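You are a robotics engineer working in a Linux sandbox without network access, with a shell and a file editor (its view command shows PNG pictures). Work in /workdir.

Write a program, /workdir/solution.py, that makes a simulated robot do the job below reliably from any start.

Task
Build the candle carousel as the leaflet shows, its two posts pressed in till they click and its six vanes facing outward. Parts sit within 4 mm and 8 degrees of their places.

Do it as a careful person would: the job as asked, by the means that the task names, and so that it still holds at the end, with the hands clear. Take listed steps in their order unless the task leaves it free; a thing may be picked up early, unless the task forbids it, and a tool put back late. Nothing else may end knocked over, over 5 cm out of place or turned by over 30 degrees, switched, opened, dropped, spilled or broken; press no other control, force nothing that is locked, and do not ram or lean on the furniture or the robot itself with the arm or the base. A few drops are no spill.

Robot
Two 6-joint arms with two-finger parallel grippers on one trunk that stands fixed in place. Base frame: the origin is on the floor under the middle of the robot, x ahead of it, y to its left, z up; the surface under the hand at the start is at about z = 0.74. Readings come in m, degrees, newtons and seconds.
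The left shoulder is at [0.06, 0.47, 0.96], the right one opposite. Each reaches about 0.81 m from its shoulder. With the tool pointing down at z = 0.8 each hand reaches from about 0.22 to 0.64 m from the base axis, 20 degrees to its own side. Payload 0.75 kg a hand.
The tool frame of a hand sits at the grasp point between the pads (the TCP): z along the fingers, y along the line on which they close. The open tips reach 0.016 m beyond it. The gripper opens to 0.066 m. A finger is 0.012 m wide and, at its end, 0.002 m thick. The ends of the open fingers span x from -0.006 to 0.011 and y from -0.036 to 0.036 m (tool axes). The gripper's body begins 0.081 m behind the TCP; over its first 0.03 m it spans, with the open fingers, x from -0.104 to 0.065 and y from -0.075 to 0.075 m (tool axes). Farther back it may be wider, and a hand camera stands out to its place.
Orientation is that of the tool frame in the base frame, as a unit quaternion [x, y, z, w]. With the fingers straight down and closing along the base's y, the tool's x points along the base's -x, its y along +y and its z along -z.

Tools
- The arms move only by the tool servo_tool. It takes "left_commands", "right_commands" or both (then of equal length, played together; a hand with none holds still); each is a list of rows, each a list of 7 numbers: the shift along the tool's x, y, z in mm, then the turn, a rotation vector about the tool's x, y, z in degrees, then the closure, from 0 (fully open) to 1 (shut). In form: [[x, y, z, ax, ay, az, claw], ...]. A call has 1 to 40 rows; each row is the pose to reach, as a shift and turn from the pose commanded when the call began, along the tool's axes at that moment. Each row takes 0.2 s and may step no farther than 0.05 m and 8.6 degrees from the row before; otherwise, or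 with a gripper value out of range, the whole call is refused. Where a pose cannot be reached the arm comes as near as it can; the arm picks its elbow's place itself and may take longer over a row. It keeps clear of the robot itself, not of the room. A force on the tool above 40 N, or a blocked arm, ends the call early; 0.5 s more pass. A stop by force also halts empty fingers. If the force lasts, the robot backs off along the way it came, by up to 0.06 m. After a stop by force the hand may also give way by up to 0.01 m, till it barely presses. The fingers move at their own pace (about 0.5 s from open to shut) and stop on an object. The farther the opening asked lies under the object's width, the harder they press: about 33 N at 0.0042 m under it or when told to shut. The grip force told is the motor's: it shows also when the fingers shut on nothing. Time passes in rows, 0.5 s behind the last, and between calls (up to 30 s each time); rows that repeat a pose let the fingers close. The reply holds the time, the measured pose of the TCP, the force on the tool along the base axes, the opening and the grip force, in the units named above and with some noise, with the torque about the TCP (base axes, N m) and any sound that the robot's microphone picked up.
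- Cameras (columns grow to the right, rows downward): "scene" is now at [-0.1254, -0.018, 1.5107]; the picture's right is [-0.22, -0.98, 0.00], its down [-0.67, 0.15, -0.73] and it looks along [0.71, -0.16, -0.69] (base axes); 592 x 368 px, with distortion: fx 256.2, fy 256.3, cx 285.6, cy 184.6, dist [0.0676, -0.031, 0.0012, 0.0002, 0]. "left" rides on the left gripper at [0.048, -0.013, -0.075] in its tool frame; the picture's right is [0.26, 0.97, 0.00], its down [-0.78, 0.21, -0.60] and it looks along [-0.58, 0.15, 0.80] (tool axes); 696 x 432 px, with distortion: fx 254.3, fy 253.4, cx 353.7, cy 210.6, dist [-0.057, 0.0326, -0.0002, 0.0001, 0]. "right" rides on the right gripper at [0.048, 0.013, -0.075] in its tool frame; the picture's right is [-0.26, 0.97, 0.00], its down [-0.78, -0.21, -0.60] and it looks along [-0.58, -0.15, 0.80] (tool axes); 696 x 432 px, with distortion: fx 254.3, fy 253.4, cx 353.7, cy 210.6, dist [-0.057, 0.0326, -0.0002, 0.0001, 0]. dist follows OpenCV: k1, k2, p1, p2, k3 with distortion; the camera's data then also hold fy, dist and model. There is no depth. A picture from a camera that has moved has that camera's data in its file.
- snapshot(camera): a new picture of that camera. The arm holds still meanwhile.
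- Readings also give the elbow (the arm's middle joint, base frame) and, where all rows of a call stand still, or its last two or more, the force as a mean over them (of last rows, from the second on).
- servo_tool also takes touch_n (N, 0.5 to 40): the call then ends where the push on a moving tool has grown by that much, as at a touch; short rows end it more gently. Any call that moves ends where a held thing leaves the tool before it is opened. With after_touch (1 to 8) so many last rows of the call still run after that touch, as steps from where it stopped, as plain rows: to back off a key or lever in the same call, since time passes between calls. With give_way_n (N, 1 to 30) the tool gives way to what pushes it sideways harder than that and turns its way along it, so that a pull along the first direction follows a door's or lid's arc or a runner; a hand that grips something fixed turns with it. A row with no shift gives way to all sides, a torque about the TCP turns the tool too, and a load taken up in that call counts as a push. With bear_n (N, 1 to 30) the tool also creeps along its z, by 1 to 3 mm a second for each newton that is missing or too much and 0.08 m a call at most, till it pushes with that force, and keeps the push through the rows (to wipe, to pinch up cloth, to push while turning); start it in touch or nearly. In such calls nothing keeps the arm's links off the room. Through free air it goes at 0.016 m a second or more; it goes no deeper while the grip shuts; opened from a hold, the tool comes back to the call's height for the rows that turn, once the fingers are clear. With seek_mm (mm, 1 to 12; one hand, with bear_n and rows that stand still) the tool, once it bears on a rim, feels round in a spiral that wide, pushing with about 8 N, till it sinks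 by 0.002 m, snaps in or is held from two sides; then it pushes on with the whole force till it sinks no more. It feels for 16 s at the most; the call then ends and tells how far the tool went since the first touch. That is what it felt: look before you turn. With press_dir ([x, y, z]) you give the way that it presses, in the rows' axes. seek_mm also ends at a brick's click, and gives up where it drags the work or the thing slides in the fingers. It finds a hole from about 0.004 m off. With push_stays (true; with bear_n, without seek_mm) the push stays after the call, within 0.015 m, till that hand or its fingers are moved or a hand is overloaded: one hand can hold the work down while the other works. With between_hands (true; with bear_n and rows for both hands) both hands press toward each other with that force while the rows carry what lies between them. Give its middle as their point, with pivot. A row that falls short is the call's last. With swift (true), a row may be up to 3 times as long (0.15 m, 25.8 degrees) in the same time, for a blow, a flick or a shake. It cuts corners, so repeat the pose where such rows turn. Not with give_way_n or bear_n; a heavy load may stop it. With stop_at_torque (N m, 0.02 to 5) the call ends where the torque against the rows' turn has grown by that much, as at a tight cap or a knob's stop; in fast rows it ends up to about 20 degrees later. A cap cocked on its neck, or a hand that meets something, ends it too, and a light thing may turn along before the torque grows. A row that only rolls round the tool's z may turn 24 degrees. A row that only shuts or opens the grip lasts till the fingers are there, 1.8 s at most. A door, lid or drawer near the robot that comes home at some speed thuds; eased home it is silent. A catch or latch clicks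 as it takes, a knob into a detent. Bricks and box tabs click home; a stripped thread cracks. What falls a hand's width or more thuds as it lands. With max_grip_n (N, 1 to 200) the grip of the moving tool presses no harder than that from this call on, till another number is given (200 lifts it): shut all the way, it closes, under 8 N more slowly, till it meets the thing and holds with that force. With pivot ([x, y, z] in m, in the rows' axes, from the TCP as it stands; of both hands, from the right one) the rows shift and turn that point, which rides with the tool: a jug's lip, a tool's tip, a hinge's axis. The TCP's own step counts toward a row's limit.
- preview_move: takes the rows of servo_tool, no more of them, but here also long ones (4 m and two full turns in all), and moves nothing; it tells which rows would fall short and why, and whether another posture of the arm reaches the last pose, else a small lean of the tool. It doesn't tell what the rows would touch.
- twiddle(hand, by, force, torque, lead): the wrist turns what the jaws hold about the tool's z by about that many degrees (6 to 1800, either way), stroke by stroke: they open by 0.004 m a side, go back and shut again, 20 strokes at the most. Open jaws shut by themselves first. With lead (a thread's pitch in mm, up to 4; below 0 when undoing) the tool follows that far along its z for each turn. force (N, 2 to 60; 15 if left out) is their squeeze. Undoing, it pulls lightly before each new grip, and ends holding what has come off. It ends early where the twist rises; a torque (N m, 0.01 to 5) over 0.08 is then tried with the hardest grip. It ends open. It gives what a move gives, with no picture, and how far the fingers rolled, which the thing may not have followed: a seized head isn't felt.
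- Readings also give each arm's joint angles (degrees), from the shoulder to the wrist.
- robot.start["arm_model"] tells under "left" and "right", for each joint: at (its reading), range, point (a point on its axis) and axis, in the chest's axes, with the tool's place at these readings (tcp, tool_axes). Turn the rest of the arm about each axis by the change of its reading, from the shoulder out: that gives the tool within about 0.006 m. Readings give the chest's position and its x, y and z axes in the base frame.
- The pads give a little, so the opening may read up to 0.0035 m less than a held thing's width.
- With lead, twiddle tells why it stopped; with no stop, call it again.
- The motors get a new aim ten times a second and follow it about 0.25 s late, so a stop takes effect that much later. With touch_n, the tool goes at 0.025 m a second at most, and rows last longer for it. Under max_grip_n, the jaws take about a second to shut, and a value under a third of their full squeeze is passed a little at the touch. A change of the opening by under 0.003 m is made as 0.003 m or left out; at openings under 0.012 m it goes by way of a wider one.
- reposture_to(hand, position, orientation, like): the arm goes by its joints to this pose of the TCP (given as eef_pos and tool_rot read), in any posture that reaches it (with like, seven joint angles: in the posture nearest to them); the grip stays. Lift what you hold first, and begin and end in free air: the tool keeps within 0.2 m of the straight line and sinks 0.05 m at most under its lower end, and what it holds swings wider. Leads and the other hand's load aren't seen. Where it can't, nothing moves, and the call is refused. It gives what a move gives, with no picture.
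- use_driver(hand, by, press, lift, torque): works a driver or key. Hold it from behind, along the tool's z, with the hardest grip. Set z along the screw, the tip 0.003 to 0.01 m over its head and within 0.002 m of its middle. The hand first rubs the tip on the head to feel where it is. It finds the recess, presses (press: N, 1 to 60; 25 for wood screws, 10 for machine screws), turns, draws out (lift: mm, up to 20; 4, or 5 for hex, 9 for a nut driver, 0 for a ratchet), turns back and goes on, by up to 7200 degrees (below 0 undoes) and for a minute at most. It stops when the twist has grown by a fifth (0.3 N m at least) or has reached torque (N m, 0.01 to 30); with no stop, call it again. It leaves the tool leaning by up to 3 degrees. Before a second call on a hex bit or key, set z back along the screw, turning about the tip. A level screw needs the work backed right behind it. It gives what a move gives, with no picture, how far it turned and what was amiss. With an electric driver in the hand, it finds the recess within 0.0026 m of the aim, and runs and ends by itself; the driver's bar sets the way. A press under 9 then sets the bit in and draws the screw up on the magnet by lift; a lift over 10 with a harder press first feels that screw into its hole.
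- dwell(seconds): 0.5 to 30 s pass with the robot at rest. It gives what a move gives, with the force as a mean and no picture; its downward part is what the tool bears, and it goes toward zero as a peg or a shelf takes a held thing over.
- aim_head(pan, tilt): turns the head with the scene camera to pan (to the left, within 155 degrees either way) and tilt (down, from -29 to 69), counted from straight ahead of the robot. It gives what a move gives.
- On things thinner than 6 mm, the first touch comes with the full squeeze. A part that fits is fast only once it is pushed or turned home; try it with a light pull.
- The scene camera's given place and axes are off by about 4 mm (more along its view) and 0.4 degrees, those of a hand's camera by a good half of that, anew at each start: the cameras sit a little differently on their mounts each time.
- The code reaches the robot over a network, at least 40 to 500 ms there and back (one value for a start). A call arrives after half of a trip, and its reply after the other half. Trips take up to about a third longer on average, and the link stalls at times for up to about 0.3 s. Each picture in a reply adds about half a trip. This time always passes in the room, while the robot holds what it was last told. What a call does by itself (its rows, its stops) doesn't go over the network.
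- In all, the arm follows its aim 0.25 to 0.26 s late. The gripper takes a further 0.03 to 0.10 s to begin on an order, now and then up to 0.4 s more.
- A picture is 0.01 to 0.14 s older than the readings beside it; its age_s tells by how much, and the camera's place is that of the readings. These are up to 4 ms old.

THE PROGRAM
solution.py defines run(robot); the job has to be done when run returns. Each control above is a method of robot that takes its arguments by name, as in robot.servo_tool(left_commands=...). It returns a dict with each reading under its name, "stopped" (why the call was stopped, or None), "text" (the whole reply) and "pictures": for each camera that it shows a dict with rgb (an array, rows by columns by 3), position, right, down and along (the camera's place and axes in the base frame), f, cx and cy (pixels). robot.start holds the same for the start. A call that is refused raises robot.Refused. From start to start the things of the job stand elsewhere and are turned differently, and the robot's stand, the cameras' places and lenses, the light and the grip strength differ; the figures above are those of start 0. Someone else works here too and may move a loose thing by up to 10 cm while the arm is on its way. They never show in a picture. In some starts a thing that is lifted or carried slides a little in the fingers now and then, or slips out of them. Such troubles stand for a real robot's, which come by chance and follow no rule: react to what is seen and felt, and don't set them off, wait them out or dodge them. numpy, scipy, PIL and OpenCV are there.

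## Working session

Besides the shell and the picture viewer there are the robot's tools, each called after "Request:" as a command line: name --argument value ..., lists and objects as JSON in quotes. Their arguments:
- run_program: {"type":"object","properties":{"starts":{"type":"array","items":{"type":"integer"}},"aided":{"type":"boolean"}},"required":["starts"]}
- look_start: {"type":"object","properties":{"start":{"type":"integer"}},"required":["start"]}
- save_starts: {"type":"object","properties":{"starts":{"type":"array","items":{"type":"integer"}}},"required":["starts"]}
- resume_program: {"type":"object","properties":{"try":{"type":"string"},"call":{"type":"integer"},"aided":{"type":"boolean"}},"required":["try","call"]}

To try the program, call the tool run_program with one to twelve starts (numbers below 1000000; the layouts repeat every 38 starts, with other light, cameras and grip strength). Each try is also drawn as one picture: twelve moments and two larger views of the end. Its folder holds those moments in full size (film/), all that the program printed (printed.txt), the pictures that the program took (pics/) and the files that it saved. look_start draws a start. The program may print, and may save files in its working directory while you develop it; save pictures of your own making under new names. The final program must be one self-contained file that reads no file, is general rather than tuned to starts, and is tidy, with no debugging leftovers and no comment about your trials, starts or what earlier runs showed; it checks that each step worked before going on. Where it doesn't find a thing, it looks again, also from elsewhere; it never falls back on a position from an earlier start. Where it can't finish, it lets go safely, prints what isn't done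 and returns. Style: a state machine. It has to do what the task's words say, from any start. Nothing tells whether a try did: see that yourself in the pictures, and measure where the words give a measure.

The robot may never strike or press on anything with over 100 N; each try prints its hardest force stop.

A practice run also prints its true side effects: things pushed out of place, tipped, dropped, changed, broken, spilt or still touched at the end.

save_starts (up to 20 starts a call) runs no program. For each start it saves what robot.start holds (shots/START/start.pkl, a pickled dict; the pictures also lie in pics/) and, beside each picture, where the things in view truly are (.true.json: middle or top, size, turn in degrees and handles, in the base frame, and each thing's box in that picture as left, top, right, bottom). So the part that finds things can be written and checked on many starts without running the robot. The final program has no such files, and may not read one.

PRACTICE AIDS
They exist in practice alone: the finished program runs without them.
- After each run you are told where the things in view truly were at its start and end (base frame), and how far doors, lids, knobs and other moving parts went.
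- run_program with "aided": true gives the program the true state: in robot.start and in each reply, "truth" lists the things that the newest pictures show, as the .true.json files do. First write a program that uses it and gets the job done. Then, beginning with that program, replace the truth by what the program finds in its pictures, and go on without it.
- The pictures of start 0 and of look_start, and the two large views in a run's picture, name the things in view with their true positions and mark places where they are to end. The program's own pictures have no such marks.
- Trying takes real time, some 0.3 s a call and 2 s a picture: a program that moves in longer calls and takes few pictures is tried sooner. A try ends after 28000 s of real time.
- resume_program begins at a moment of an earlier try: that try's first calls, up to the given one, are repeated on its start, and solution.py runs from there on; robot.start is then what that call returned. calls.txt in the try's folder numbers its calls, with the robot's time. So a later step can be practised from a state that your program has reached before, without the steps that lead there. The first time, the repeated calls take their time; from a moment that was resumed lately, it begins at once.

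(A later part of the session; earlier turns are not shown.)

```bash
cd /workdir; cat src/d_view.py src/e_arm.py
```

```text
# ----------------------------------------------------------------------------- pictures

BINS = 8


class Frame:
    """A pose that a fit may change, held to `prior` by the 6 x 6 matrix `hold`; None fixes it."""

    def __init__(self, T, hold=None):
        self.T, self.prior, self.hold = T.copy(), T.copy(), hold


class Body(Frame):
    """A shape at a pose; it hides what lies behind it or within `halo` of that."""

    def __init__(self, shape, T, hold=None, halo=-0.3 * MM):
        super().__init__(T, hold)
        self.shape, self.halo = shape, halo


def holding(shift, spin, R=np.eye(3), lever=(0, 0, 0)):
    """The hold for a pose known to `shift` mm, at `lever` from its origin, and to `spin` degrees.

    Each is one number, or three along the axes of R.
    """
    spread = np.r_[np.ones(3) * shift * MM, np.ones(3) * spin * DEG]
    hold = np.kron(np.eye(2), R.T)
    hold[:3, 3:] = R.T @ np.cross(np.eye(3), lever).T
    return hold / spread[:, None]


def camera_pose(picture):
    axes = np.array([picture["right"], picture["down"], picture["along"]]).T
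    return pose(Rotation.from_matrix(axes).as_matrix(), picture["position"])


class View(Frame):
    """A picture freed of its distortion, with the camera's pose and the strength of its edges."""

    def __init__(self, picture, T=None, hold=None, arm=None):
        super().__init__(camera_pose(picture) if T is None else T, hold)
        self.arm = arm
        self.f = np.array([picture["f"], picture.get("fy", picture["f"])])
        self.c = np.array([picture["cx"], picture["cy"]])
        K = np.array([[self.f[0], 0, self.c[0]], [0, self.f[1], self.c[1]], [0, 0, 1]])
        self.size = np.array(picture["rgb"].shape[1::-1])
        u, v = cv2.initUndistortRectifyMap(K, np.array(picture.get("dist", np.zeros(5)), float), None, K,
                                           tuple(self.size), cv2.CV_32FC1)
        self.rgb = cv2.remap(np.ascontiguousarray(picture["rgb"]), u, v, cv2.INTER_CUBIC, None, cv2.BORDER_REPLICATE)
        self.free = (u > 2) & (v > 2) & (u < self.size[0] - 3) & (v < self.size[1] - 3)
        self.soft = cv2.GaussianBlur(np.sqrt(self.rgb.astype(np.float32) + 10), (0, 0), 0.8)
        self._strength = {}
        self.screens = []  # the robot's own parts as they stood

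    def project(self, P, T=None):
        """Pixels and depths of points, for this camera's pose or others."""
        Q = apply(inv(self.T if T is None else T), P)
        return Q[..., :2] / np.maximum(Q[..., 2:], 1e-3) * self.f + self.c, Q[..., 2]

    def rays(self, uv):
        xy = (np.asarray(uv, float) - self.c) / self.f
        return unit(np.concatenate([xy, np.ones_like(xy[..., :1])], -1)) @ self.T[:3, :3].T

    def on_level(self, uv, z):
        ray = self.rays(uv)
        return self.T[:3, 3] + ray * ((z - self.T[2, 3]) / np.minimum(ray[..., 2], -1e-3))[..., None]

    def at(self, layer, uv, outside=0):
        u, v = np.rint(uv[..., 0]).astype(int), np.rint(uv[..., 1]).astype(int)
        inside = (u >= 0) & (v >= 0) & (u < self.size[0]) & (v < self.size[1])
        return np.where(inside, layer[v * inside, u * inside], outside)

    def strength(self, slack):
        """For each of BINS directions, how sure an edge across it lies within `slack` pixels."""
        if slack not in self._strength:
            if slack == 0:
                gx, gy = (cv2.Sobel(self.soft, cv2.CV_32F, *d, scale=1 / 8) for d in ((1, 0), (0, 1)))
                xx, yy, xy = (cv2.GaussianBlur((a * b).mean(2), (0, 0), 0.7) for a, b in ((gx, gx), (gy, gy), (gx, gy)))
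                size = np.sqrt(np.hypot(xx - yy, 2 * xy))
                floor = 0.03 + 2.5 * np.median(size[self.free])
                sure = size ** 2 / (size ** 2 + floor ** 2) * size / (cv2.dilate(size, np.ones((5, 5))) + 1e-6)
                twice = np.arctan2(2 * xy, xx - yy)
                layers = [sure * np.maximum(np.cos(twice - 2 * np.pi * k / BINS), 0) ** 2 for k in range(BINS)]
            else:
                disc = cv2.getStructuringElement(cv2.MORPH_ELLIPSE, (2 * slack + 1,) * 2)
                layers = [cv2.GaussianBlur(cv2.dilate(layer, disc), (0, 0), 0.6 * slack) for layer in self.strength(0)]
            self._strength[slack] = np.array(layers, np.float32)
        return self._strength[slack]

    def response(self, uv, normal, slack, unseen):
        """Edge strength at pixels across the given normals; `unseen` where the picture shows nothing."""
        u, v = np.rint(uv[..., 0]).astype(int), np.rint(uv[..., 1]).astype(int)
        inside = (u >= 0) & (v >= 0) & (u < self.size[0]) & (v < self.size[1])
        u, v = u * inside, v * inside
        k = np.rint(np.arctan2(normal[..., 1], normal[..., 0]) * BINS / np.pi).astype(int) % BINS
        return np.where(inside & self.free[v, u], self.strength(slack)[k, v, u], unseen)

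    def normals(self, P, tangent, T=None):
        uv, depth = self.project(P, T)
        along = self.project(P + tangent * 1e-4, T)[0] - uv
        return uv, unit(along[..., ::-1] * [1, -1]), depth, norm(along) * depth / (1e-4 * self.f[0])

    def edges_of(self, body, others=()):
        """The body's edge points that show here: their numbers, places, tangents and weights."""
        P, tangent, weight, _ = body.shape.outline(apply(inv(body.T), self.T[:3, 3]))
        P, tangent = apply(body.T, P), tangent @ body.T[:3, :3].T
        uv, _, depth, spread = self.normals(P, tangent)
        keep = np.flatnonzero((weight > 0) & (depth > 0.02) & (spread > 0.25) & self.at(self.free, uv, False))
        keep = keep[self.shows(P[keep], [body] + [other for other in others if other is not body])]
        return keep, P[keep], tangent[keep], weight[keep]

    def shows(self, P, others=()):
        """Which points neither the robot nor the other bodies hide."""
        clear = np.ones(len(P), bool)
        for other in (*self.screens, *others):
            back = inv(other.T)
            clear[clear] = ~other.shape.hides(apply(back, P[clear]), apply(back, self.T[:3, 3]), other.halo)
        return clear

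    def covered(self, bodies, grow=0):
        """The pixels that bodies cover."""
        mask = np.zeros(self.free.shape, np.uint8)
        for body in bodies:
            for hull, _ in body.shape.hulls:
                Q = apply(inv(self.T) @ body.T, hull.points)
                front, behind = Q[Q[:, 2] > 0.005], Q[Q[:, 2] <= 0.005]
                if len(front):
                    cut = front[:, None] + (behind - front[:, None]) * ((front[:, None, 2:] - 0.005)
                                                                        / (front[:, None, 2:] - behind[:, 2:]))
                    Q = np.vstack([front, cut.reshape(-1, 3)])
                    cv2.fillConvexPoly(mask, cv2.convexHull((Q[:, :2] / Q[:, 2:] * self.f + self.c).astype(np.int32)), 1)
        return cv2.dilate(mask, np.ones((2 * grow + 1,) * 2)) > 0

    def find_edges(self, uv, normal, reach):
        """For each pixel, how far along its normal the likeliest edge lies, and how sure that is."""
        n = int(reach) + 2
        steps = np.arange(-n, n + 1, dtype=float)
        line = uv[:, None] + normal[:, None] * steps[:, None]
        side = (normal[:, ::-1] * [1, -1])[:, None]
        profile = sum(cv2.remap(self.soft, (line + k * side).astype(np.float32), None, cv2.INTER_LINEAR, None,
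                                cv2.BORDER_REPLICATE) for k in (-1.5, 0, 1.5)) / 3
        slope = np.sqrt(np.mean((profile[:, 2:] - profile[:, :-2]) ** 2, 2)) / 2
        before, size, after = slope[:, :-2], slope[:, 1:-1], slope[:, 2:]
        place = steps[2:-2] + np.clip(0.5 * (after - before) / np.maximum(2 * size - before - after, 1e-6), -1, 1)
        sure = size ** 2 / (size ** 2 + 0.1 ** 2) * (size >= before) * (size > after)
        sure = sure * self.at(self.free, line[:, 2:-2], False)
        best = np.argmax(sure * size ** 0.3 * np.exp(-0.5 * (place / (0.6 * reach)) ** 2), 1)
        rows = np.arange(len(uv))
        return place[rows, best], sure[rows, best]

    def pull(self, P, normal):
        """How many pixels along its normal each point moves per metre of shift."""
        Q = apply(inv(self.T), P)
        g = normal * self.f / Q[:, 2:]
        return np.c_[g, -np.sum(g * Q[:, :2], 1) / Q[:, 2]] @ self.T[:3, :3].T


def fit(views, bodies, others=(), reaches=(6, 4, 3, 2, 2), noise=2.0):
    """Moves the free views and bodies till the bodies' edges lie on the pictures' edges."""
    free = [frame for frame in (*views, *bodies) if frame.hold is not None]
    slot = {id(frame): slice(6 * i, 6 * i + 6) for i, frame in enumerate(free)}
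    for reach in reaches:
        matches = []
        for view, body in itertools.product(views, bodies):
            if view.hold is not None or body.hold is not None:
                _, P, tangent, weight = view.edges_of(body, (*bodies, *others))
                if len(P):
                    uv, normal = view.normals(P, tangent)[:2]
                    offset, sure = view.find_edges(uv, normal, reach)
                    matches.append((view, body, apply(inv(body.T), P), normal, np.sum(uv * normal, 1) + offset,
                                    weight * sure))
        for _ in range(3):
            H, g = np.zeros((6 * len(free),) * 2), np.zeros(6 * len(free))
            for frame in free:
                s = slot[id(frame)]
                H[s, s] = frame.hold.T @ frame.hold
                g[s] = H[s, s] @ gap(frame.prior, frame.T)
            for view, body, local, normal, goal, weight in matches:
                P = apply(body.T, local)
                miss = goal - np.sum(view.project(P)[0] * normal, 1)
                w = weight / (1 + (miss / (0.3 * reach)) ** 2) / noise ** 2
                pull = view.pull(P, normal)
                parts = [(slot[id(frame)], sign * np.c_[pull, np.cross(P - frame.T[:3, 3], pull)])
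                         for frame, sign in ((view, -1), (body, 1)) if frame.hold is not None]
                for s, J in parts:
                    g[s] += J.T @ (w * miss)
                    for s2, J2 in parts:
                        H[s, s2] += (J.T * w) @ J2
            step = np.linalg.solve(H, g)
            for frame in free:
                frame.T = nudged(frame.T, step[slot[id(frame)]])
    spread = np.linalg.inv(H)
    for frame in free:
        frame.spread = spread[slot[id(frame)], slot[id(frame)]]


def agreement(views, body, others=(), within=1.2):
    """The share of a body's visible edge points that lie on edges of the pictures, and their number."""
    hits = count = 0.0
    for view in views:
        _, P, tangent, weight = view.edges_of(body, others)
        if len(P):
            offset, sure = view.find_edges(*view.normals(P, tangent)[:2], 2)
            hits += np.sum(weight * sure * (np.abs(offset) < within))
            count += weight.sum()
    return hits / max(count, 1), count


# ----------------------------------------------------------------------------- arms

SHOULDERS = {"left": np.array([0.06, 0.47, 0.96]), "right": np.array([0.06, -0.47, 0.96])}
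UPPER, BEND, FORE, HAND = np.hypot(0.3, 0.05955), np.arctan2(0.05955, 0.3), 0.3, 0.1997
LIMITS = np.array([[-120, -95, 20, -160, 10, -168], [120, 66, 160, 160, 120, 168]]) * DEG
FULL_OPENING = 0.066
STIFFNESS = np.array([43, 265, 227, 10.4, 37, 10.4])           # N m a radian
MASSES = (0.8, (0, 0, 0.18)), (0.75, (0, 0, 0.15)), (0.85, (-0.008, 0, -0.115))
SAG = np.array([0, 0.17, 0.1, 0.6, 0.45, 0.6]) * DEG            # for each N m of weight
FRICTION = np.array([0.13, 0.55, 0.38, 0.18, 0.22, 0.18]) * DEG
LOADED_FRICTION = np.array([0, 0.075, 0, 0, 0, 0]) * DEG
CALIBRATION = np.array([7 * MM] * 3 + [0.6 * DEG] * 3 + [3 * DEG] * 6 + [2 * MM] * 3 + [0.25 * DEG] * 3)
STEADINESS = np.diag([0.3 * MM] * 3 + [0.06 * DEG] * 3) ** 2


def links(q):
    """The poses of upper arm, forearm and tool, seen from the shoulder."""
    q = np.moveaxis(q, -1, 0)
    upper, fore = euler("ZY", q[0], q[1] + BEND), euler("ZY", q[0], q[1] + q[2])
    hand = fore @ euler("ZYZ", *q[3:])
    elbow = upper[..., 2] * UPPER
    return pose(upper), pose(fore, elbow), pose(hand, elbow + fore[..., 2] * FORE + hand[..., 2] * HAND)


def joints_for(T):
    """The joint angles that give a tool pose seen from the shoulder; NaN where it is out of reach."""
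    x, y, z = np.moveaxis(T[..., :3, 3] - T[..., :3, 2] * HAND, -1, 0)
    cos = (x * x + y * y + z * z - UPPER ** 2 - FORE ** 2) / (2 * UPPER * FORE)
    bend, swing = np.arccos(np.clip(cos, -1, 1)), np.arctan2(y, x)
    lean = np.arctan2(np.hypot(x, y), z) - np.arctan2(FORE * np.sin(bend), UPPER + FORE * np.cos(bend))
    M = np.swapaxes(euler("ZY", swing, lean + bend), -1, -2) @ T[..., :3, :3]
    q = np.stack([swing, lean - BEND, bend + BEND, np.arctan2(M[..., 1, 2], M[..., 0, 2]),
                  np.arccos(np.clip(M[..., 2, 2], -1, 1)), np.arctan2(M[..., 2, 1], -M[..., 2, 0])], -1)
    return np.where((cos > 1)[..., None], np.nan, q)


def jacobian(q):
    return gap(links(q + 1e-6 * np.eye(6))[2], links(q)[2]).T / 1e-6


def lead(q, slack):
    """How far the joints' aims lie beyond their angles, against the arm's weight and their friction."""
    probes = np.asarray(q)[..., None, :] + np.vstack([np.zeros(6), 1e-6 * np.eye(6)])
    energy = 9.81 * sum(mass * apply(T, middle)[..., 2] for T, (mass, middle) in zip(links(probes), MASSES))
    burden = (energy[..., 1:] - energy[..., :1]) / 1e-6
    return SAG * burden + slack * (FRICTION + LOADED_FRICTION * np.abs(burden))


def hand_bodies(T, opening):
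    fingers = [Body(shape, T @ pose(p=Y * side * opening / 2), halo=1 * MM) for shape, side in zip(FINGERS, (1, -1))]
    return fingers + [Body(PALM, T, halo=3 * MM)]


class Arm:
    """One arm: where it truly is, as its camera has taught, and how to move it against its friction."""

    def __init__(self, robot, side):
        self.robot, self.side = robot, side
        self.shoulder = pose(p=SHOULDERS[side])
        self.stand = self.shoulder.copy()
        self.errors = np.zeros(18)  # of the stand, the joints' zeros and the camera's mount
        self.doubt = np.diag(CALIBRATION ** 2)
        self.sightings = []
        self.slack = np.zeros(6)    # from -1 to 1: which way each joint's friction is taken up
        self.rest = np.array([-15 * np.sign(SHOULDERS[side][1]), -25, 100, 0, 85, 0]) * DEG
        self.claw = 0.0
        self.held = None
        self.read(robot.start)
        self.aim = self.q + lead(self.q, 0)
        self.mount = inv(self.reading) @ camera_pose(robot.start["pictures"][side])

    def read(self, reply):
        self.reply = reply
        self.reading = pose(Rotation.from_quat(reply[self.side + "_tool_rot"]).as_matrix(), reply[self.side + "_eef_pos"])
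        self.q = joints_for(inv(self.shoulder) @ self.reading)
        self.opening = reply[self.side + "_grip_width"]

    def links(self, q=None, errors=None):
        errors = self.errors if errors is None else errors
        stand = nudged(self.stand, errors[..., :6])
        return [stand @ T for T in links((self.q if q is None else q) + errors[..., 6:12])]

    def tool(self, q=None):
        return self.links(q)[2]

    def lens(self, errors=None):
        """The camera's pose in the tool frame."""
        return nudged(self.mount, (self.errors if errors is None else errors)[..., 12:])

    def solve(self, T):
        """Joint readings for tool poses in the world; NaN where the joints' ranges forbid them."""
        q = joints_for(inv(nudged(self.stand, self.errors[:6])) @ T) - self.errors[6:12]
        return np.where(np.all((q > LIMITS[0]) & (q < LIMITS[1]), -1, keepdims=True), q, np.nan)

    def bodies(self):
        upper, fore, tool = self.links()
        return hand_bodies(tool, self.opening) + [Body(UPPER_ARM, upper, halo=5 * MM), Body(FOREARM, fore, halo=5 * MM)]

    def camera(self, q):
        """The camera's pose at joint readings q, and how it changes with each of the errors."""
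        errors = self.errors + np.vstack([np.zeros(18), 1e-6 * np.eye(18)])
        T = self.links(np.asarray(q)[..., None, :], errors)[2] @ self.lens(errors)
        return T[..., 0, :, :], np.swapaxes(gap(T[..., 1:, :, :], T[..., :1, :, :]), -1, -2) / 1e-6

    def vagueness(self):
        """How far the tool may lie from where it is thought to be."""
        J = self.camera(self.q)[1][:3]
        return np.sqrt(np.linalg.eigvalsh(J @ self.doubt @ J.T)[-1])

    def learn(self, q, T, spread):
        """Fits the errors anew, with one more sighting of the camera's true pose."""
        self.sightings.append((q, T, np.linalg.inv(spread + STEADINESS)))
        q, T, weight = map(np.array, zip(*self.sightings))
        for _ in range(3):
            expected, J = self.camera(q)
            miss = gap(T, expected)
            trust = 1 / (1 + np.einsum("ni,nij,nj->n", miss, weight, miss) / 30 * (len(q) > 5))
            JW = np.swapaxes(J, 1, 2) @ weight * trust[:, None, None]
            self.doubt = np.linalg.inv((JW @ J).sum(0) + np.diag(CALIBRATION ** -2))
            self.errors = self.errors + self.doubt @ (np.einsum("nij,nj->i", JW, miss) - self.errors / CALIBRATION ** 2)

    def send(self, goals, **options):
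        """Moves the joints' aims through the given ones, a row each where the rows' limits allow."""
        aims = [self.aim]
        for goal in goals:
            for n in itertools.count(1):
                steps = np.linspace(aims[-1], goal, n + 1)
                T = links(steps)[2]
                step = gap(T[1:], T[:-1])
                if norm(step[:, :3]).max() < 0.049 and norm(step[:, 3:]).max() < 8.4 * DEG:
                    break
            aims += list(steps[1:])
        T = links(np.array(aims))[2]
        for first in range(0, len(T) - 1, 40):
            rows = inv(T[first]) @ T[first + 1:first + 41]
            rows = np.c_[rows[:, :3, 3] / MM, turn_of(rows[:, :3, :3]) / DEG, np.full(len(rows), self.claw)]
            self.read(self.robot.servo_tool(**{self.side + "_commands": rows.tolist()}, **options))
            self.aim = aims[first + len(rows)]
            if self.reply["stopped"]:
                self.slack, self.aim = np.zeros(6), self.q
                break

    def follow(self, path, speed=1.0, boldness=1.0, touching=False, start=None):
        """Moves through joint readings, taking up each joint's friction the way it is to go.

        A move that may end `touching` something keeps its push, which the next move gives up.
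        """
        path = np.vstack([self.q if start is None else start, path])
        fine = np.vstack([np.linspace(a, b, 8, endpoint=False) for a, b in zip(path, path[1:])] + [path[-1]])
        T = links(fine)[2]
        step = gap(T[1:], T[:-1])
        length = np.r_[0, np.cumsum(np.maximum(norm(step[:, :3]) / 0.044, norm(step[:, 3:]) / (7.6 * DEG)) + 1e-9)]
        pace = np.ones(int(np.ceil(length[-1] / speed)))
        pace = np.r_[0.5, pace, 0.5, 0.2] if len(pace) > 1 and speed > 0.2 else pace
        marks = np.r_[0, np.cumsum(pace)] / pace.sum() * length[-1]
        rows = np.stack([np.interp(marks, length, column) for column in fine.T], 1)
        slack = [self.slack]
        for change in np.diff(rows, axis=0):
            eager = boldness * np.clip(np.abs(change) / (0.06 * DEG), 0, 1)
            slack.append(slack[-1] + eager * (np.sign(change) - slack[-1]))
        self.slack = slack[-1]
        self.send(rows + lead(rows, np.array([slack[1]] + slack[1:])))
        if not touching and not self.reply["stopped"]:
            idle = lead(self.q, 0)
            moved = ((self.q - path[0]) * self.slack > 0.2 * DEG) & (np.abs(self.slack) > 0.7)
            felt = np.clip((self.aim - self.q - idle) / (lead(self.q, 1) - idle), -1, 1)
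            self.slack = np.where(moved, np.sign(self.slack), felt)
            self.aim = self.q + lead(self.q, self.slack)

    def line(self, T, speed=0.25, **options):
        """Moves the tool straight to a pose; False if the way leads out of reach."""
        start = self.tool()
        way = gap(T, start)
        n = 1 + int(max(norm(way[:3]) / 0.012, norm(way[3:]) / (3 * DEG)))
        path = self.solve(nudged(start, np.outer(np.arange(1, n + 1) / n, way)))
        if np.isnan(path).any() or np.abs(np.diff(np.vstack([self.q, path]), axis=0)).max() > 60 * DEG:
            return False
        self.follow(path, speed, **options)
        return True

    def settle(self, T, within=0.7 * MM, tries=4):
        for _ in range(tries):
            way = gap(T, self.tool())
            way[3:] *= norm(way[3:]) > 0.6 * DEG
            if norm(way[:3]) + 0.04 * norm(way[3:]) < within or not self.line(nudged(self.tool(), way), boldness=0.85):
                break

    def grip(self, opening, force=200):
        self.claw = float(np.clip(1 - opening / FULL_OPENING, 0, 1))
        rows = [[0.0] * 6 + [self.claw]] * 2
        self.read(self.robot.servo_tool(**{self.side + "_commands": rows}, max_grip_n=force))
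```

```bash
cd /workdir; cat src/f_plan.py src/g_shop.py
```

```text
# ----------------------------------------------------------------------------- grasps and room to move

TIP = np.array([2.0, 0, 16]) * MM  # the middle of the fingertips in the tool frame
BACK_OFF = 0.04
PLAY = 0.011                       # how much wider than a thing the fingers open
TURNS = pose(turn(Z, np.arange(24) * 15 * DEG))
SYMMETRY = dict(tealight=TURNS, post=TURNS, rotor=TURNS, tree=TURNS, hub=TURNS, bridge=TURNS[::12], vane=TURNS[:1])
Grasp = collections.namedtuple("Grasp", "T width cost firm")


def pinches(point, width, tilts, depths, R=np.eye(3), cost=0.0, firm=True, sides=(0,)):
    """Tool poses that close along R's y on a point, leaning from R's -z, with the tips `depths` mm past it."""
    for tilt, depth, side in itertools.product(tilts, depths, sides):
        axes = R @ turn(Y, tilt * DEG) @ turn(Z, side * DEG) @ DOWN
        T = pose(axes, np.array(point) * MM - axes @ (TIP - Z * depth * MM))
        yield Grasp(T, width * MM, cost + 0.15 * (max(depths) - depth) + 0.3 * abs(tilt) / 90, firm)


def grasps_of(kind):
    slight, steep, any_way = np.arange(-50, 51, 10), np.arange(-60, 61, 15), np.arange(-180, 180, 20)
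    across, both = turn(Z, 90 * DEG), (0, 180)
    if kind == "tealight":
        found = [*pinches((0, 0, 10), 38, slight, (1, 3)),
                 *pinches((0, 0, 6), 38, 180 + slight, (2,), firm=False)]
    elif kind == "post":
        found = [g for z in (35, 60, 85, 105) for g in pinches((0, 0, z), 16, any_way, (6,))]
    elif kind == "rotor":
        found = [g for z in (50, 85) for g in pinches((0, 0, z), 14, any_way, (6,))]
    elif kind == "tree":
        found = [*pinches((0, 0, 24), 19, any_way, (5,)), *pinches((0, 0, 12), 23, any_way, (2,), cost=0.5)]
    elif kind == "bridge":
        found = [g for y in (-50, -25, 0, 25, 50)
                 for g in pinches((0, y, 4.4), 24, steep, (2,), across, abs(y) / 50, sides=both)]
    elif kind == "hub":
        found = [*pinches((0, 0, 24), 19.2, np.arange(-70, 71, 10), (5,)),
                 *pinches((34, 0, 7.6), 15.2, (60, 90, 120), (4,), turn(X, 90 * DEG), 1.0, False, both)]
    else:
        found = [*pinches((0, 0, 28), 11.7, slight, (5,), sides=both),
                 *pinches((0, 0, 24), 11.7, any_way[np.abs(any_way) > 50], (4,), cost=0.5, firm=False, sides=both)]
        for x in (32, 50):
            found += pinches((x, 0, BLADE_HEIGHT), 2, any_way, (3,), BLADE @ turn(X, 90 * DEG), 0.5, False, both)
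    return Grasp(*map(np.array, zip(*found)))


GRASPS = {kind: grasps_of(kind) for kind in SHAPES}


def clearance(shape, T, obstacles, far):
    """For each pose of a shape, how far it stays from the obstacles, up to `far`."""
    least = np.full(len(T), far)
    for body in obstacles:
        local = inv(body.T) @ T
        near = np.flatnonzero(body.shape.distance(apply(local, shape.middle), shape.radius + far) < shape.radius + far)
        for some in np.array_split(near, 1 + len(near) // 100) if len(near) else ():
            distance = body.shape.distance(apply(local[some], shape.skin).reshape(-1, 3), far)
            least[some] = np.minimum(least[some], distance.reshape(len(some), -1).min(1))
    return least


def hand_room(T, opening, obstacles, far):
    apart = np.multiply.outer(opening * np.ones(len(T)) / 2, Y)
    room = clearance(PALM, T, obstacles, far + 5 * MM) - 5 * MM
    for shape, side in zip(FINGERS, (1, -1)):
        on = room > 0
        room[on] = np.minimum(room[on], clearance(shape, T[on] @ pose(p=side * apart[on]), obstacles, far))
    return room


def arm_room(arm, q, opening, obstacles, far, load=None):
    """How far the arm, and a part that it holds, stay from the obstacles at each posture."""
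    upper, fore, tool = arm.links(q)
    room = hand_room(tool, opening, obstacles, far)
    for shape, T in [(FOREARM, fore), (UPPER_ARM, upper)] + ([(load.shape, tool @ load.grasp)] if load else []):
        on = room > 0
        room[on] = np.minimum(room[on], clearance(shape, T[on], obstacles, far))
    return room


def strain(q):
    """How awkward postures are: stretched, with the wrist straight or twisted, or near a joint's end."""
    q = q / DEG
    cost = (np.maximum(42 - q[..., 2], 0) / 14) ** 2 + (np.maximum(32 - q[..., 4], 0) / 12) ** 2
    cost += (q[..., 3] / 90) ** 2 + (q[..., 5] / 200) ** 2 + (np.maximum(np.abs(q[..., 5]) - 145, 0) / 15) ** 2
    return np.nan_to_num(cost + (np.maximum(q[..., 4] - 105, 0) / 10) ** 2, nan=np.inf)


def backed(T, by=BACK_OFF):
    return T @ pose(p=-Z * by)


def reaching(arm, shape, places, grasps, rise, obstacles):
    """The cost of each grasp (rows) on a part at each place (columns).

    The hand has to get there open, straight along its fingers, and to move the part by `rise`.
    """
    T = places[None] @ grasps.T[:, None]
    q = arm.solve(np.stack([T, backed(T, BACK_OFF / 2), backed(T), shifted(T, rise)], 2))
    cost = strain(q).max(2) + 0.5 * strain(q[:, :, 0])
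    cost[~(np.abs(q - q[:, :, :1]).max((2, 3)) < 50 * DEG)] = np.inf
    opening = np.broadcast_to(grasps.width[:, None] + PLAY, cost.shape)
    cost[hand_room(grasps.T, opening[:, 0], [Body(shape, np.eye(4))], 2 * MM) < 0.5 * MM] = np.inf
    for stage, least in enumerate((0.6 * MM, 2 * MM, 5 * MM, 2 * MM)):
        on = np.isfinite(cost)
        room = arm_room(arm, q[:, :, stage][on], opening[on], obstacles, least + 4 * MM)
        cost[on] += np.where(room > least, ((least + 4 * MM - room) / (4 * MM)) ** 2, np.inf)
    return cost


def route(arm, goal, obstacles, margin=0.015):
    """Joint postures that lead the arm clear of the obstacles to a goal, or None."""
    chance = np.random.default_rng(0)
    levers = np.array([0.6, 0.6, 0.45, 0.2, 0.2, 0.12])
    ends = np.array([arm.q, goal])
    at_ends, places = arm_room(arm, ends, arm.opening, obstacles, margin, arm.held), arm.tool(ends)[:, :3, 3]

    def clear(a, b):
        q = np.linspace(a, b, 2 + int(np.abs(b - a) @ levers / 0.014))[1:]
        from_ends = norm(arm.tool(q)[:, None, :3, 3] - places)
        needed = np.minimum((0.8 * at_ends - 1 * MM + 0.1 * from_ends).min(1), 0.9 * margin)
        return all(np.all(arm_room(arm, q[k::4], arm.opening, obstacles, margin, arm.held) > needed[k::4])
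                   for k in range(min(4, len(q))))

    def shortened(path):
        if len(path) < 3:
            return path[1:]
        k = next(k for k in range(len(path) - 1, 0, -1) if k == 1 or clear(path[0], path[k]))
        return [path[k]] + shortened(path[k:])

    if clear(*ends):
        return [goal]
    trees = [[[q]] for q in ends]  # the ways that lead out from either end
    for attempt in range(400):
        own, other = trees[attempt % 2], trees[1 - attempt % 2]
        way = own[chance.integers(len(own))]
        if chance.random() < 0.5:
            T = backed(arm.tool(way[-1]), chance.uniform(0, 0.06))
            q = arm.solve(shifted(T, chance.normal(size=3) * 0.015 + Z * chance.uniform(0, 0.08)))
        else:
            lift = chance.uniform(0, 30) * np.array([0, -1, 0.4, 0, 0.3, 0])
            q = np.clip(way[-1] + (lift + chance.normal(size=6) * min(attempt / 4, 15)) * DEG, *LIMITS)
        if np.isfinite(q).all() and clear(way[-1], q):
            own.append(way + [q])
            for meet in (other[0], other[-1], max(other, key=lambda way: arm.tool(way[-1])[2, 3]))[:len(other)]:
                if clear(q, meet[-1]):
                    path = own[-1] + meet[::-1]
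                    return shortened(path[::-1] if attempt % 2 else path)
    return None


def facing(point, distances, elevations, rolls=(0, 45, -45, 90, -90, 180)):
    """Tool poses from which the hand's camera sees a point beyond the fingertips."""
    ways = itertools.product(np.arange(0, 360, 20), elevations, rolls, distances)
    azimuth, elevation, roll, distance = np.array(list(ways), float).T
    R = euler("ZYZ", azimuth * DEG, (elevation - 90) * DEG, roll * DEG) @ DOWN
    return pose(R, point - (R @ np.c_[0.02 + 0 * distance, 0 * distance, distance][..., None])[..., 0])


# ----------------------------------------------------------------------------- the workshop

class Trouble(Exception):
    """A step went wrong in a way that a fresh look may mend."""


class Part(Body):
    def __init__(self, kind, T):
        super().__init__(SHAPES[kind], T)
        self.kind = kind
        self.grasp = None  # its pose in the frame of the tool that holds it
        self.seat = None   # where it has been built in


def best_of(view, P, tangent, weight, cameras, slack):
    """The camera pose under which edge points best meet the picture's edges."""
    normal = view.normals(P, tangent)[1]
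    scores = [view.response(view.project(P, some)[0], normal, slack, 0.25) @ weight
              for some in np.array_split(cameras, 1 + len(cameras) // 500)]
    return cameras[np.argmax(np.concatenate(scores))]


def grid(*spans):
    """All combinations of values, each given as (half its range, its step)."""
    return np.array(list(itertools.product(*(np.arange(-half, half + step / 2, step) for half, step in spans))))


class Workshop:
    """The robot and what it knows of the bench."""

    def __init__(self, robot):
        self.robot = robot
        self.arms = [Arm(robot, side) for side in SHOULDERS]
        self.kit, self.room = Body(KIT, np.eye(4)), Body(ROOM, np.eye(4))
        self.base = Body(DECK, np.eye(4))
        self.parts = []
        self.unknown = [Body(HAZE, np.eye(4))]

    def other(self, arm):
        return self.arms[arm is self.arms[0]]

    def carry(self):
        for arm in self.arms:
            if arm.held:
                arm.held.T = arm.tool() @ arm.held.grasp

    def things(self, *without):
        self.carry()
        return [self.kit, self.room, self.base] + [part for part in self.parts if part not in without]

    def obstacles(self, arm, *without):
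        return self.things(arm.held, *without) + self.unknown + self.other(arm).bodies()

    def screen(self, view, doubt=0.0):
        """Tells a view where the robot stands in it; `doubt` widens the other arm's share."""
        for arm in self.arms:
            for body in arm.bodies():
                own = view.arm is arm
                if not own or body.shape in FINGERS:
                    body.halo += 0 if own else doubt
                    view.screens.append(body)
        view.screens.append(self.base)

    def find_kit(self):
        """Finds the mat with the base in the head's picture and makes that the world frame."""
        view = View(self.robot.snapshot(camera="scene")["pictures"]["scene"], hold=holding(4, 0.4))
        eye, start = view.T, pose(p=(0.48, 0, MAT_HEIGHT))
        kit = Body(KIT, start)
        _, P, tangent, weight = view.edges_of(kit)
        view.free &= ~view.covered([body for arm in self.arms for body in arm.bodies()], 6)
        x, y, spin = grid((0.15, 0.01), (0.3, 0.01), (18 * DEG, 3 * DEG)).T
        cameras = start @ inv(pose(turn(Z, spin), start[:3, 3] + np.c_[x, y, 0 * x])) @ eye
        found = eye @ inv(best_of(view, P[::3], tangent[::3], weight[::3], cameras, 3)) @ start
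        kit = Body(KIT, found, holding((20, 20, 2), (0.1, 0.1, 5)))
        fit([view], [kit], reaches=(6, 4, 3, 2, 2, 2))
        if agreement([view], kit)[0] < 0.45:
            return False
        self.base.T = inv(kit.T)
        for arm in self.arms:
            arm.stand = self.base.T @ arm.shoulder
        return True

    def overview(self):
        picture = self.robot.snapshot(camera="scene")["pictures"]["scene"]
        view = View(picture, self.base.T @ camera_pose(picture), holding(4, 0.4))
        self.screen(view, 5 * MM)
        fit([view], [self.kit], self.things(self.room), (4, 3, 2, 2))
        view.hold = None
        return view

    def shoot(self, arm):
        """A picture of a hand's camera, placed by the kit in it, which also teaches the arm its errors."""
        picture = self.robot.snapshot(camera=arm.side)["pictures"][arm.side]
        arm.q = joints_for(inv(arm.shoulder) @ camera_pose(picture) @ inv(arm.mount))
        expected, J = arm.camera(arm.q)
        spread = np.sqrt(np.diag(J @ arm.doubt @ J.T))
        lost = spread[3:].max() > 0.4 * DEG
        view = View(picture, expected, holding(3 + 2 * spread[:3] / MM, 0.6 + 2 * spread[3:] / DEG), arm)
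        self.screen(view, 4 * self.other(arm).vagueness())
        if lost:
            fingers, view.screens = view.screens, []
            P, tangent, weight = view.edges_of(self.kit)[1:]
            view.free &= ~view.covered(fingers, 10)
            for slack, span, step in ((4, min(3 * spread[3:].max() / DEG, 9), 1), (2, 1, 0.5)):
                swing = turn(grid((span, step), (span, step), (span, 2 * step)) * DEG)
                view.T = best_of(view, P[::2], tangent[::2], weight[::2], view.T @ pose(swing), slack)
        known = [part for part in self.things() if isinstance(part, Part)]
        fit([view], [self.kit], known, (12, 10, 8, 6, 4, 3, 2, 2) if lost else (4, 3, 2, 2))
        share, count = agreement([view], self.kit, known)
        view.hold = None
        if share > 0.6 and count > 100:
            arm.learn(arm.q, view.T, view.spread)
            expected = arm.camera(arm.q)[0]
            view.T = nudged(expected, STEADINESS @ np.linalg.solve(STEADINESS + view.spread, gap(view.T, expected)))
        else:
            view.T = expected
        view.screens = []
        self.screen(view, 4 * self.other(arm).vagueness())
        return view

    def travel(self, arm, q, *without):
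        path = route(arm, q, self.obstacles(arm, *without))
        if path is None:
            raise Trouble(f"the {arm.side} arm finds no way")
        arm.follow(path, 0.7 if arm.held else 1.0)
        if arm.reply["stopped"]:
            raise Trouble(f"the {arm.side} arm was stopped")

    def park(self, arm):
        if np.abs(arm.q - arm.rest).max() > 10 * DEG:
            self.travel(arm, arm.rest)

    def vantage(self, arm, marks, distances, elevations, unlike=(), without=(), more=()):
        """The posture from which the arm's camera best sees some points, or None."""
        point = marks.mean(0)
        T = facing(point, distances, elevations)
        q = arm.solve(T)
        eye = apply(T, arm.lens()[:3, 3])
        cost = 0.5 * strain(q) + 5 * norm(eye - point) + 0.2 * norm(q - arm.q)
        for seen_from in unlike:
            cost += 2 * np.sum(unit(eye - point) * unit(seen_from - point), 1) ** 4
        few = np.argsort(np.nan_to_num(cost, nan=np.inf))[:min(np.isfinite(cost).sum(), 400)]
        obstacles = self.obstacles(arm) + list(more)
        few = few[arm_room(arm, q[few], arm.opening, obstacles, 0.03, arm.held) > 0.025]
        best, least = None, np.inf
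        for i in few[:80]:
            if cost[i] < least:
                hidden = np.zeros(len(marks), bool)
                for body in obstacles:
                    if body not in without:
                        hidden |= body.shape.hides(apply(inv(body.T), marks), apply(inv(body.T), eye[i]), body.halo)
                if cost[i] + 6 * hidden.mean() < least:
                    best, least = q[i], cost[i] + 6 * hidden.mean()
        return best

    def survey(self, arm):
        """Shows the arm's camera the arm's side of the bench from many postures."""
        side = np.sign(SHOULDERS[arm.side][1])
        views = []
        tour = [(0, 130, 0), (-130, 20, 45), (-140, 170, -45), (-120, 340, 90), (20, 350, 0), (160, 300, -45),
                (60, 200, -90), (-60, 260, 180)]
        for x, y, roll in tour:
            spot = np.array([x, side * y, 0]) * MM
            T = facing(spot, (0.17, 0.2, 0.23, 0.26, 0.29), (50, 65, 80), (roll,))
            q = arm.solve(T)
            cost = strain(q) + (T[:, 2, 2] + 1) * 3 + 20 * norm(T[:, :3, 3] - spot)
            margin = 0.02 + min(2 * arm.vagueness(), 0.04)
            cost[arm_room(arm, np.nan_to_num(q), arm.opening, self.obstacles(arm), margin + 0.01) < margin] = np.inf
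            if np.isfinite(cost.min()):
                self.travel(arm, q[np.argmin(cost)])
                views.append(self.shoot(arm))
        self.park(arm)
        return views
```

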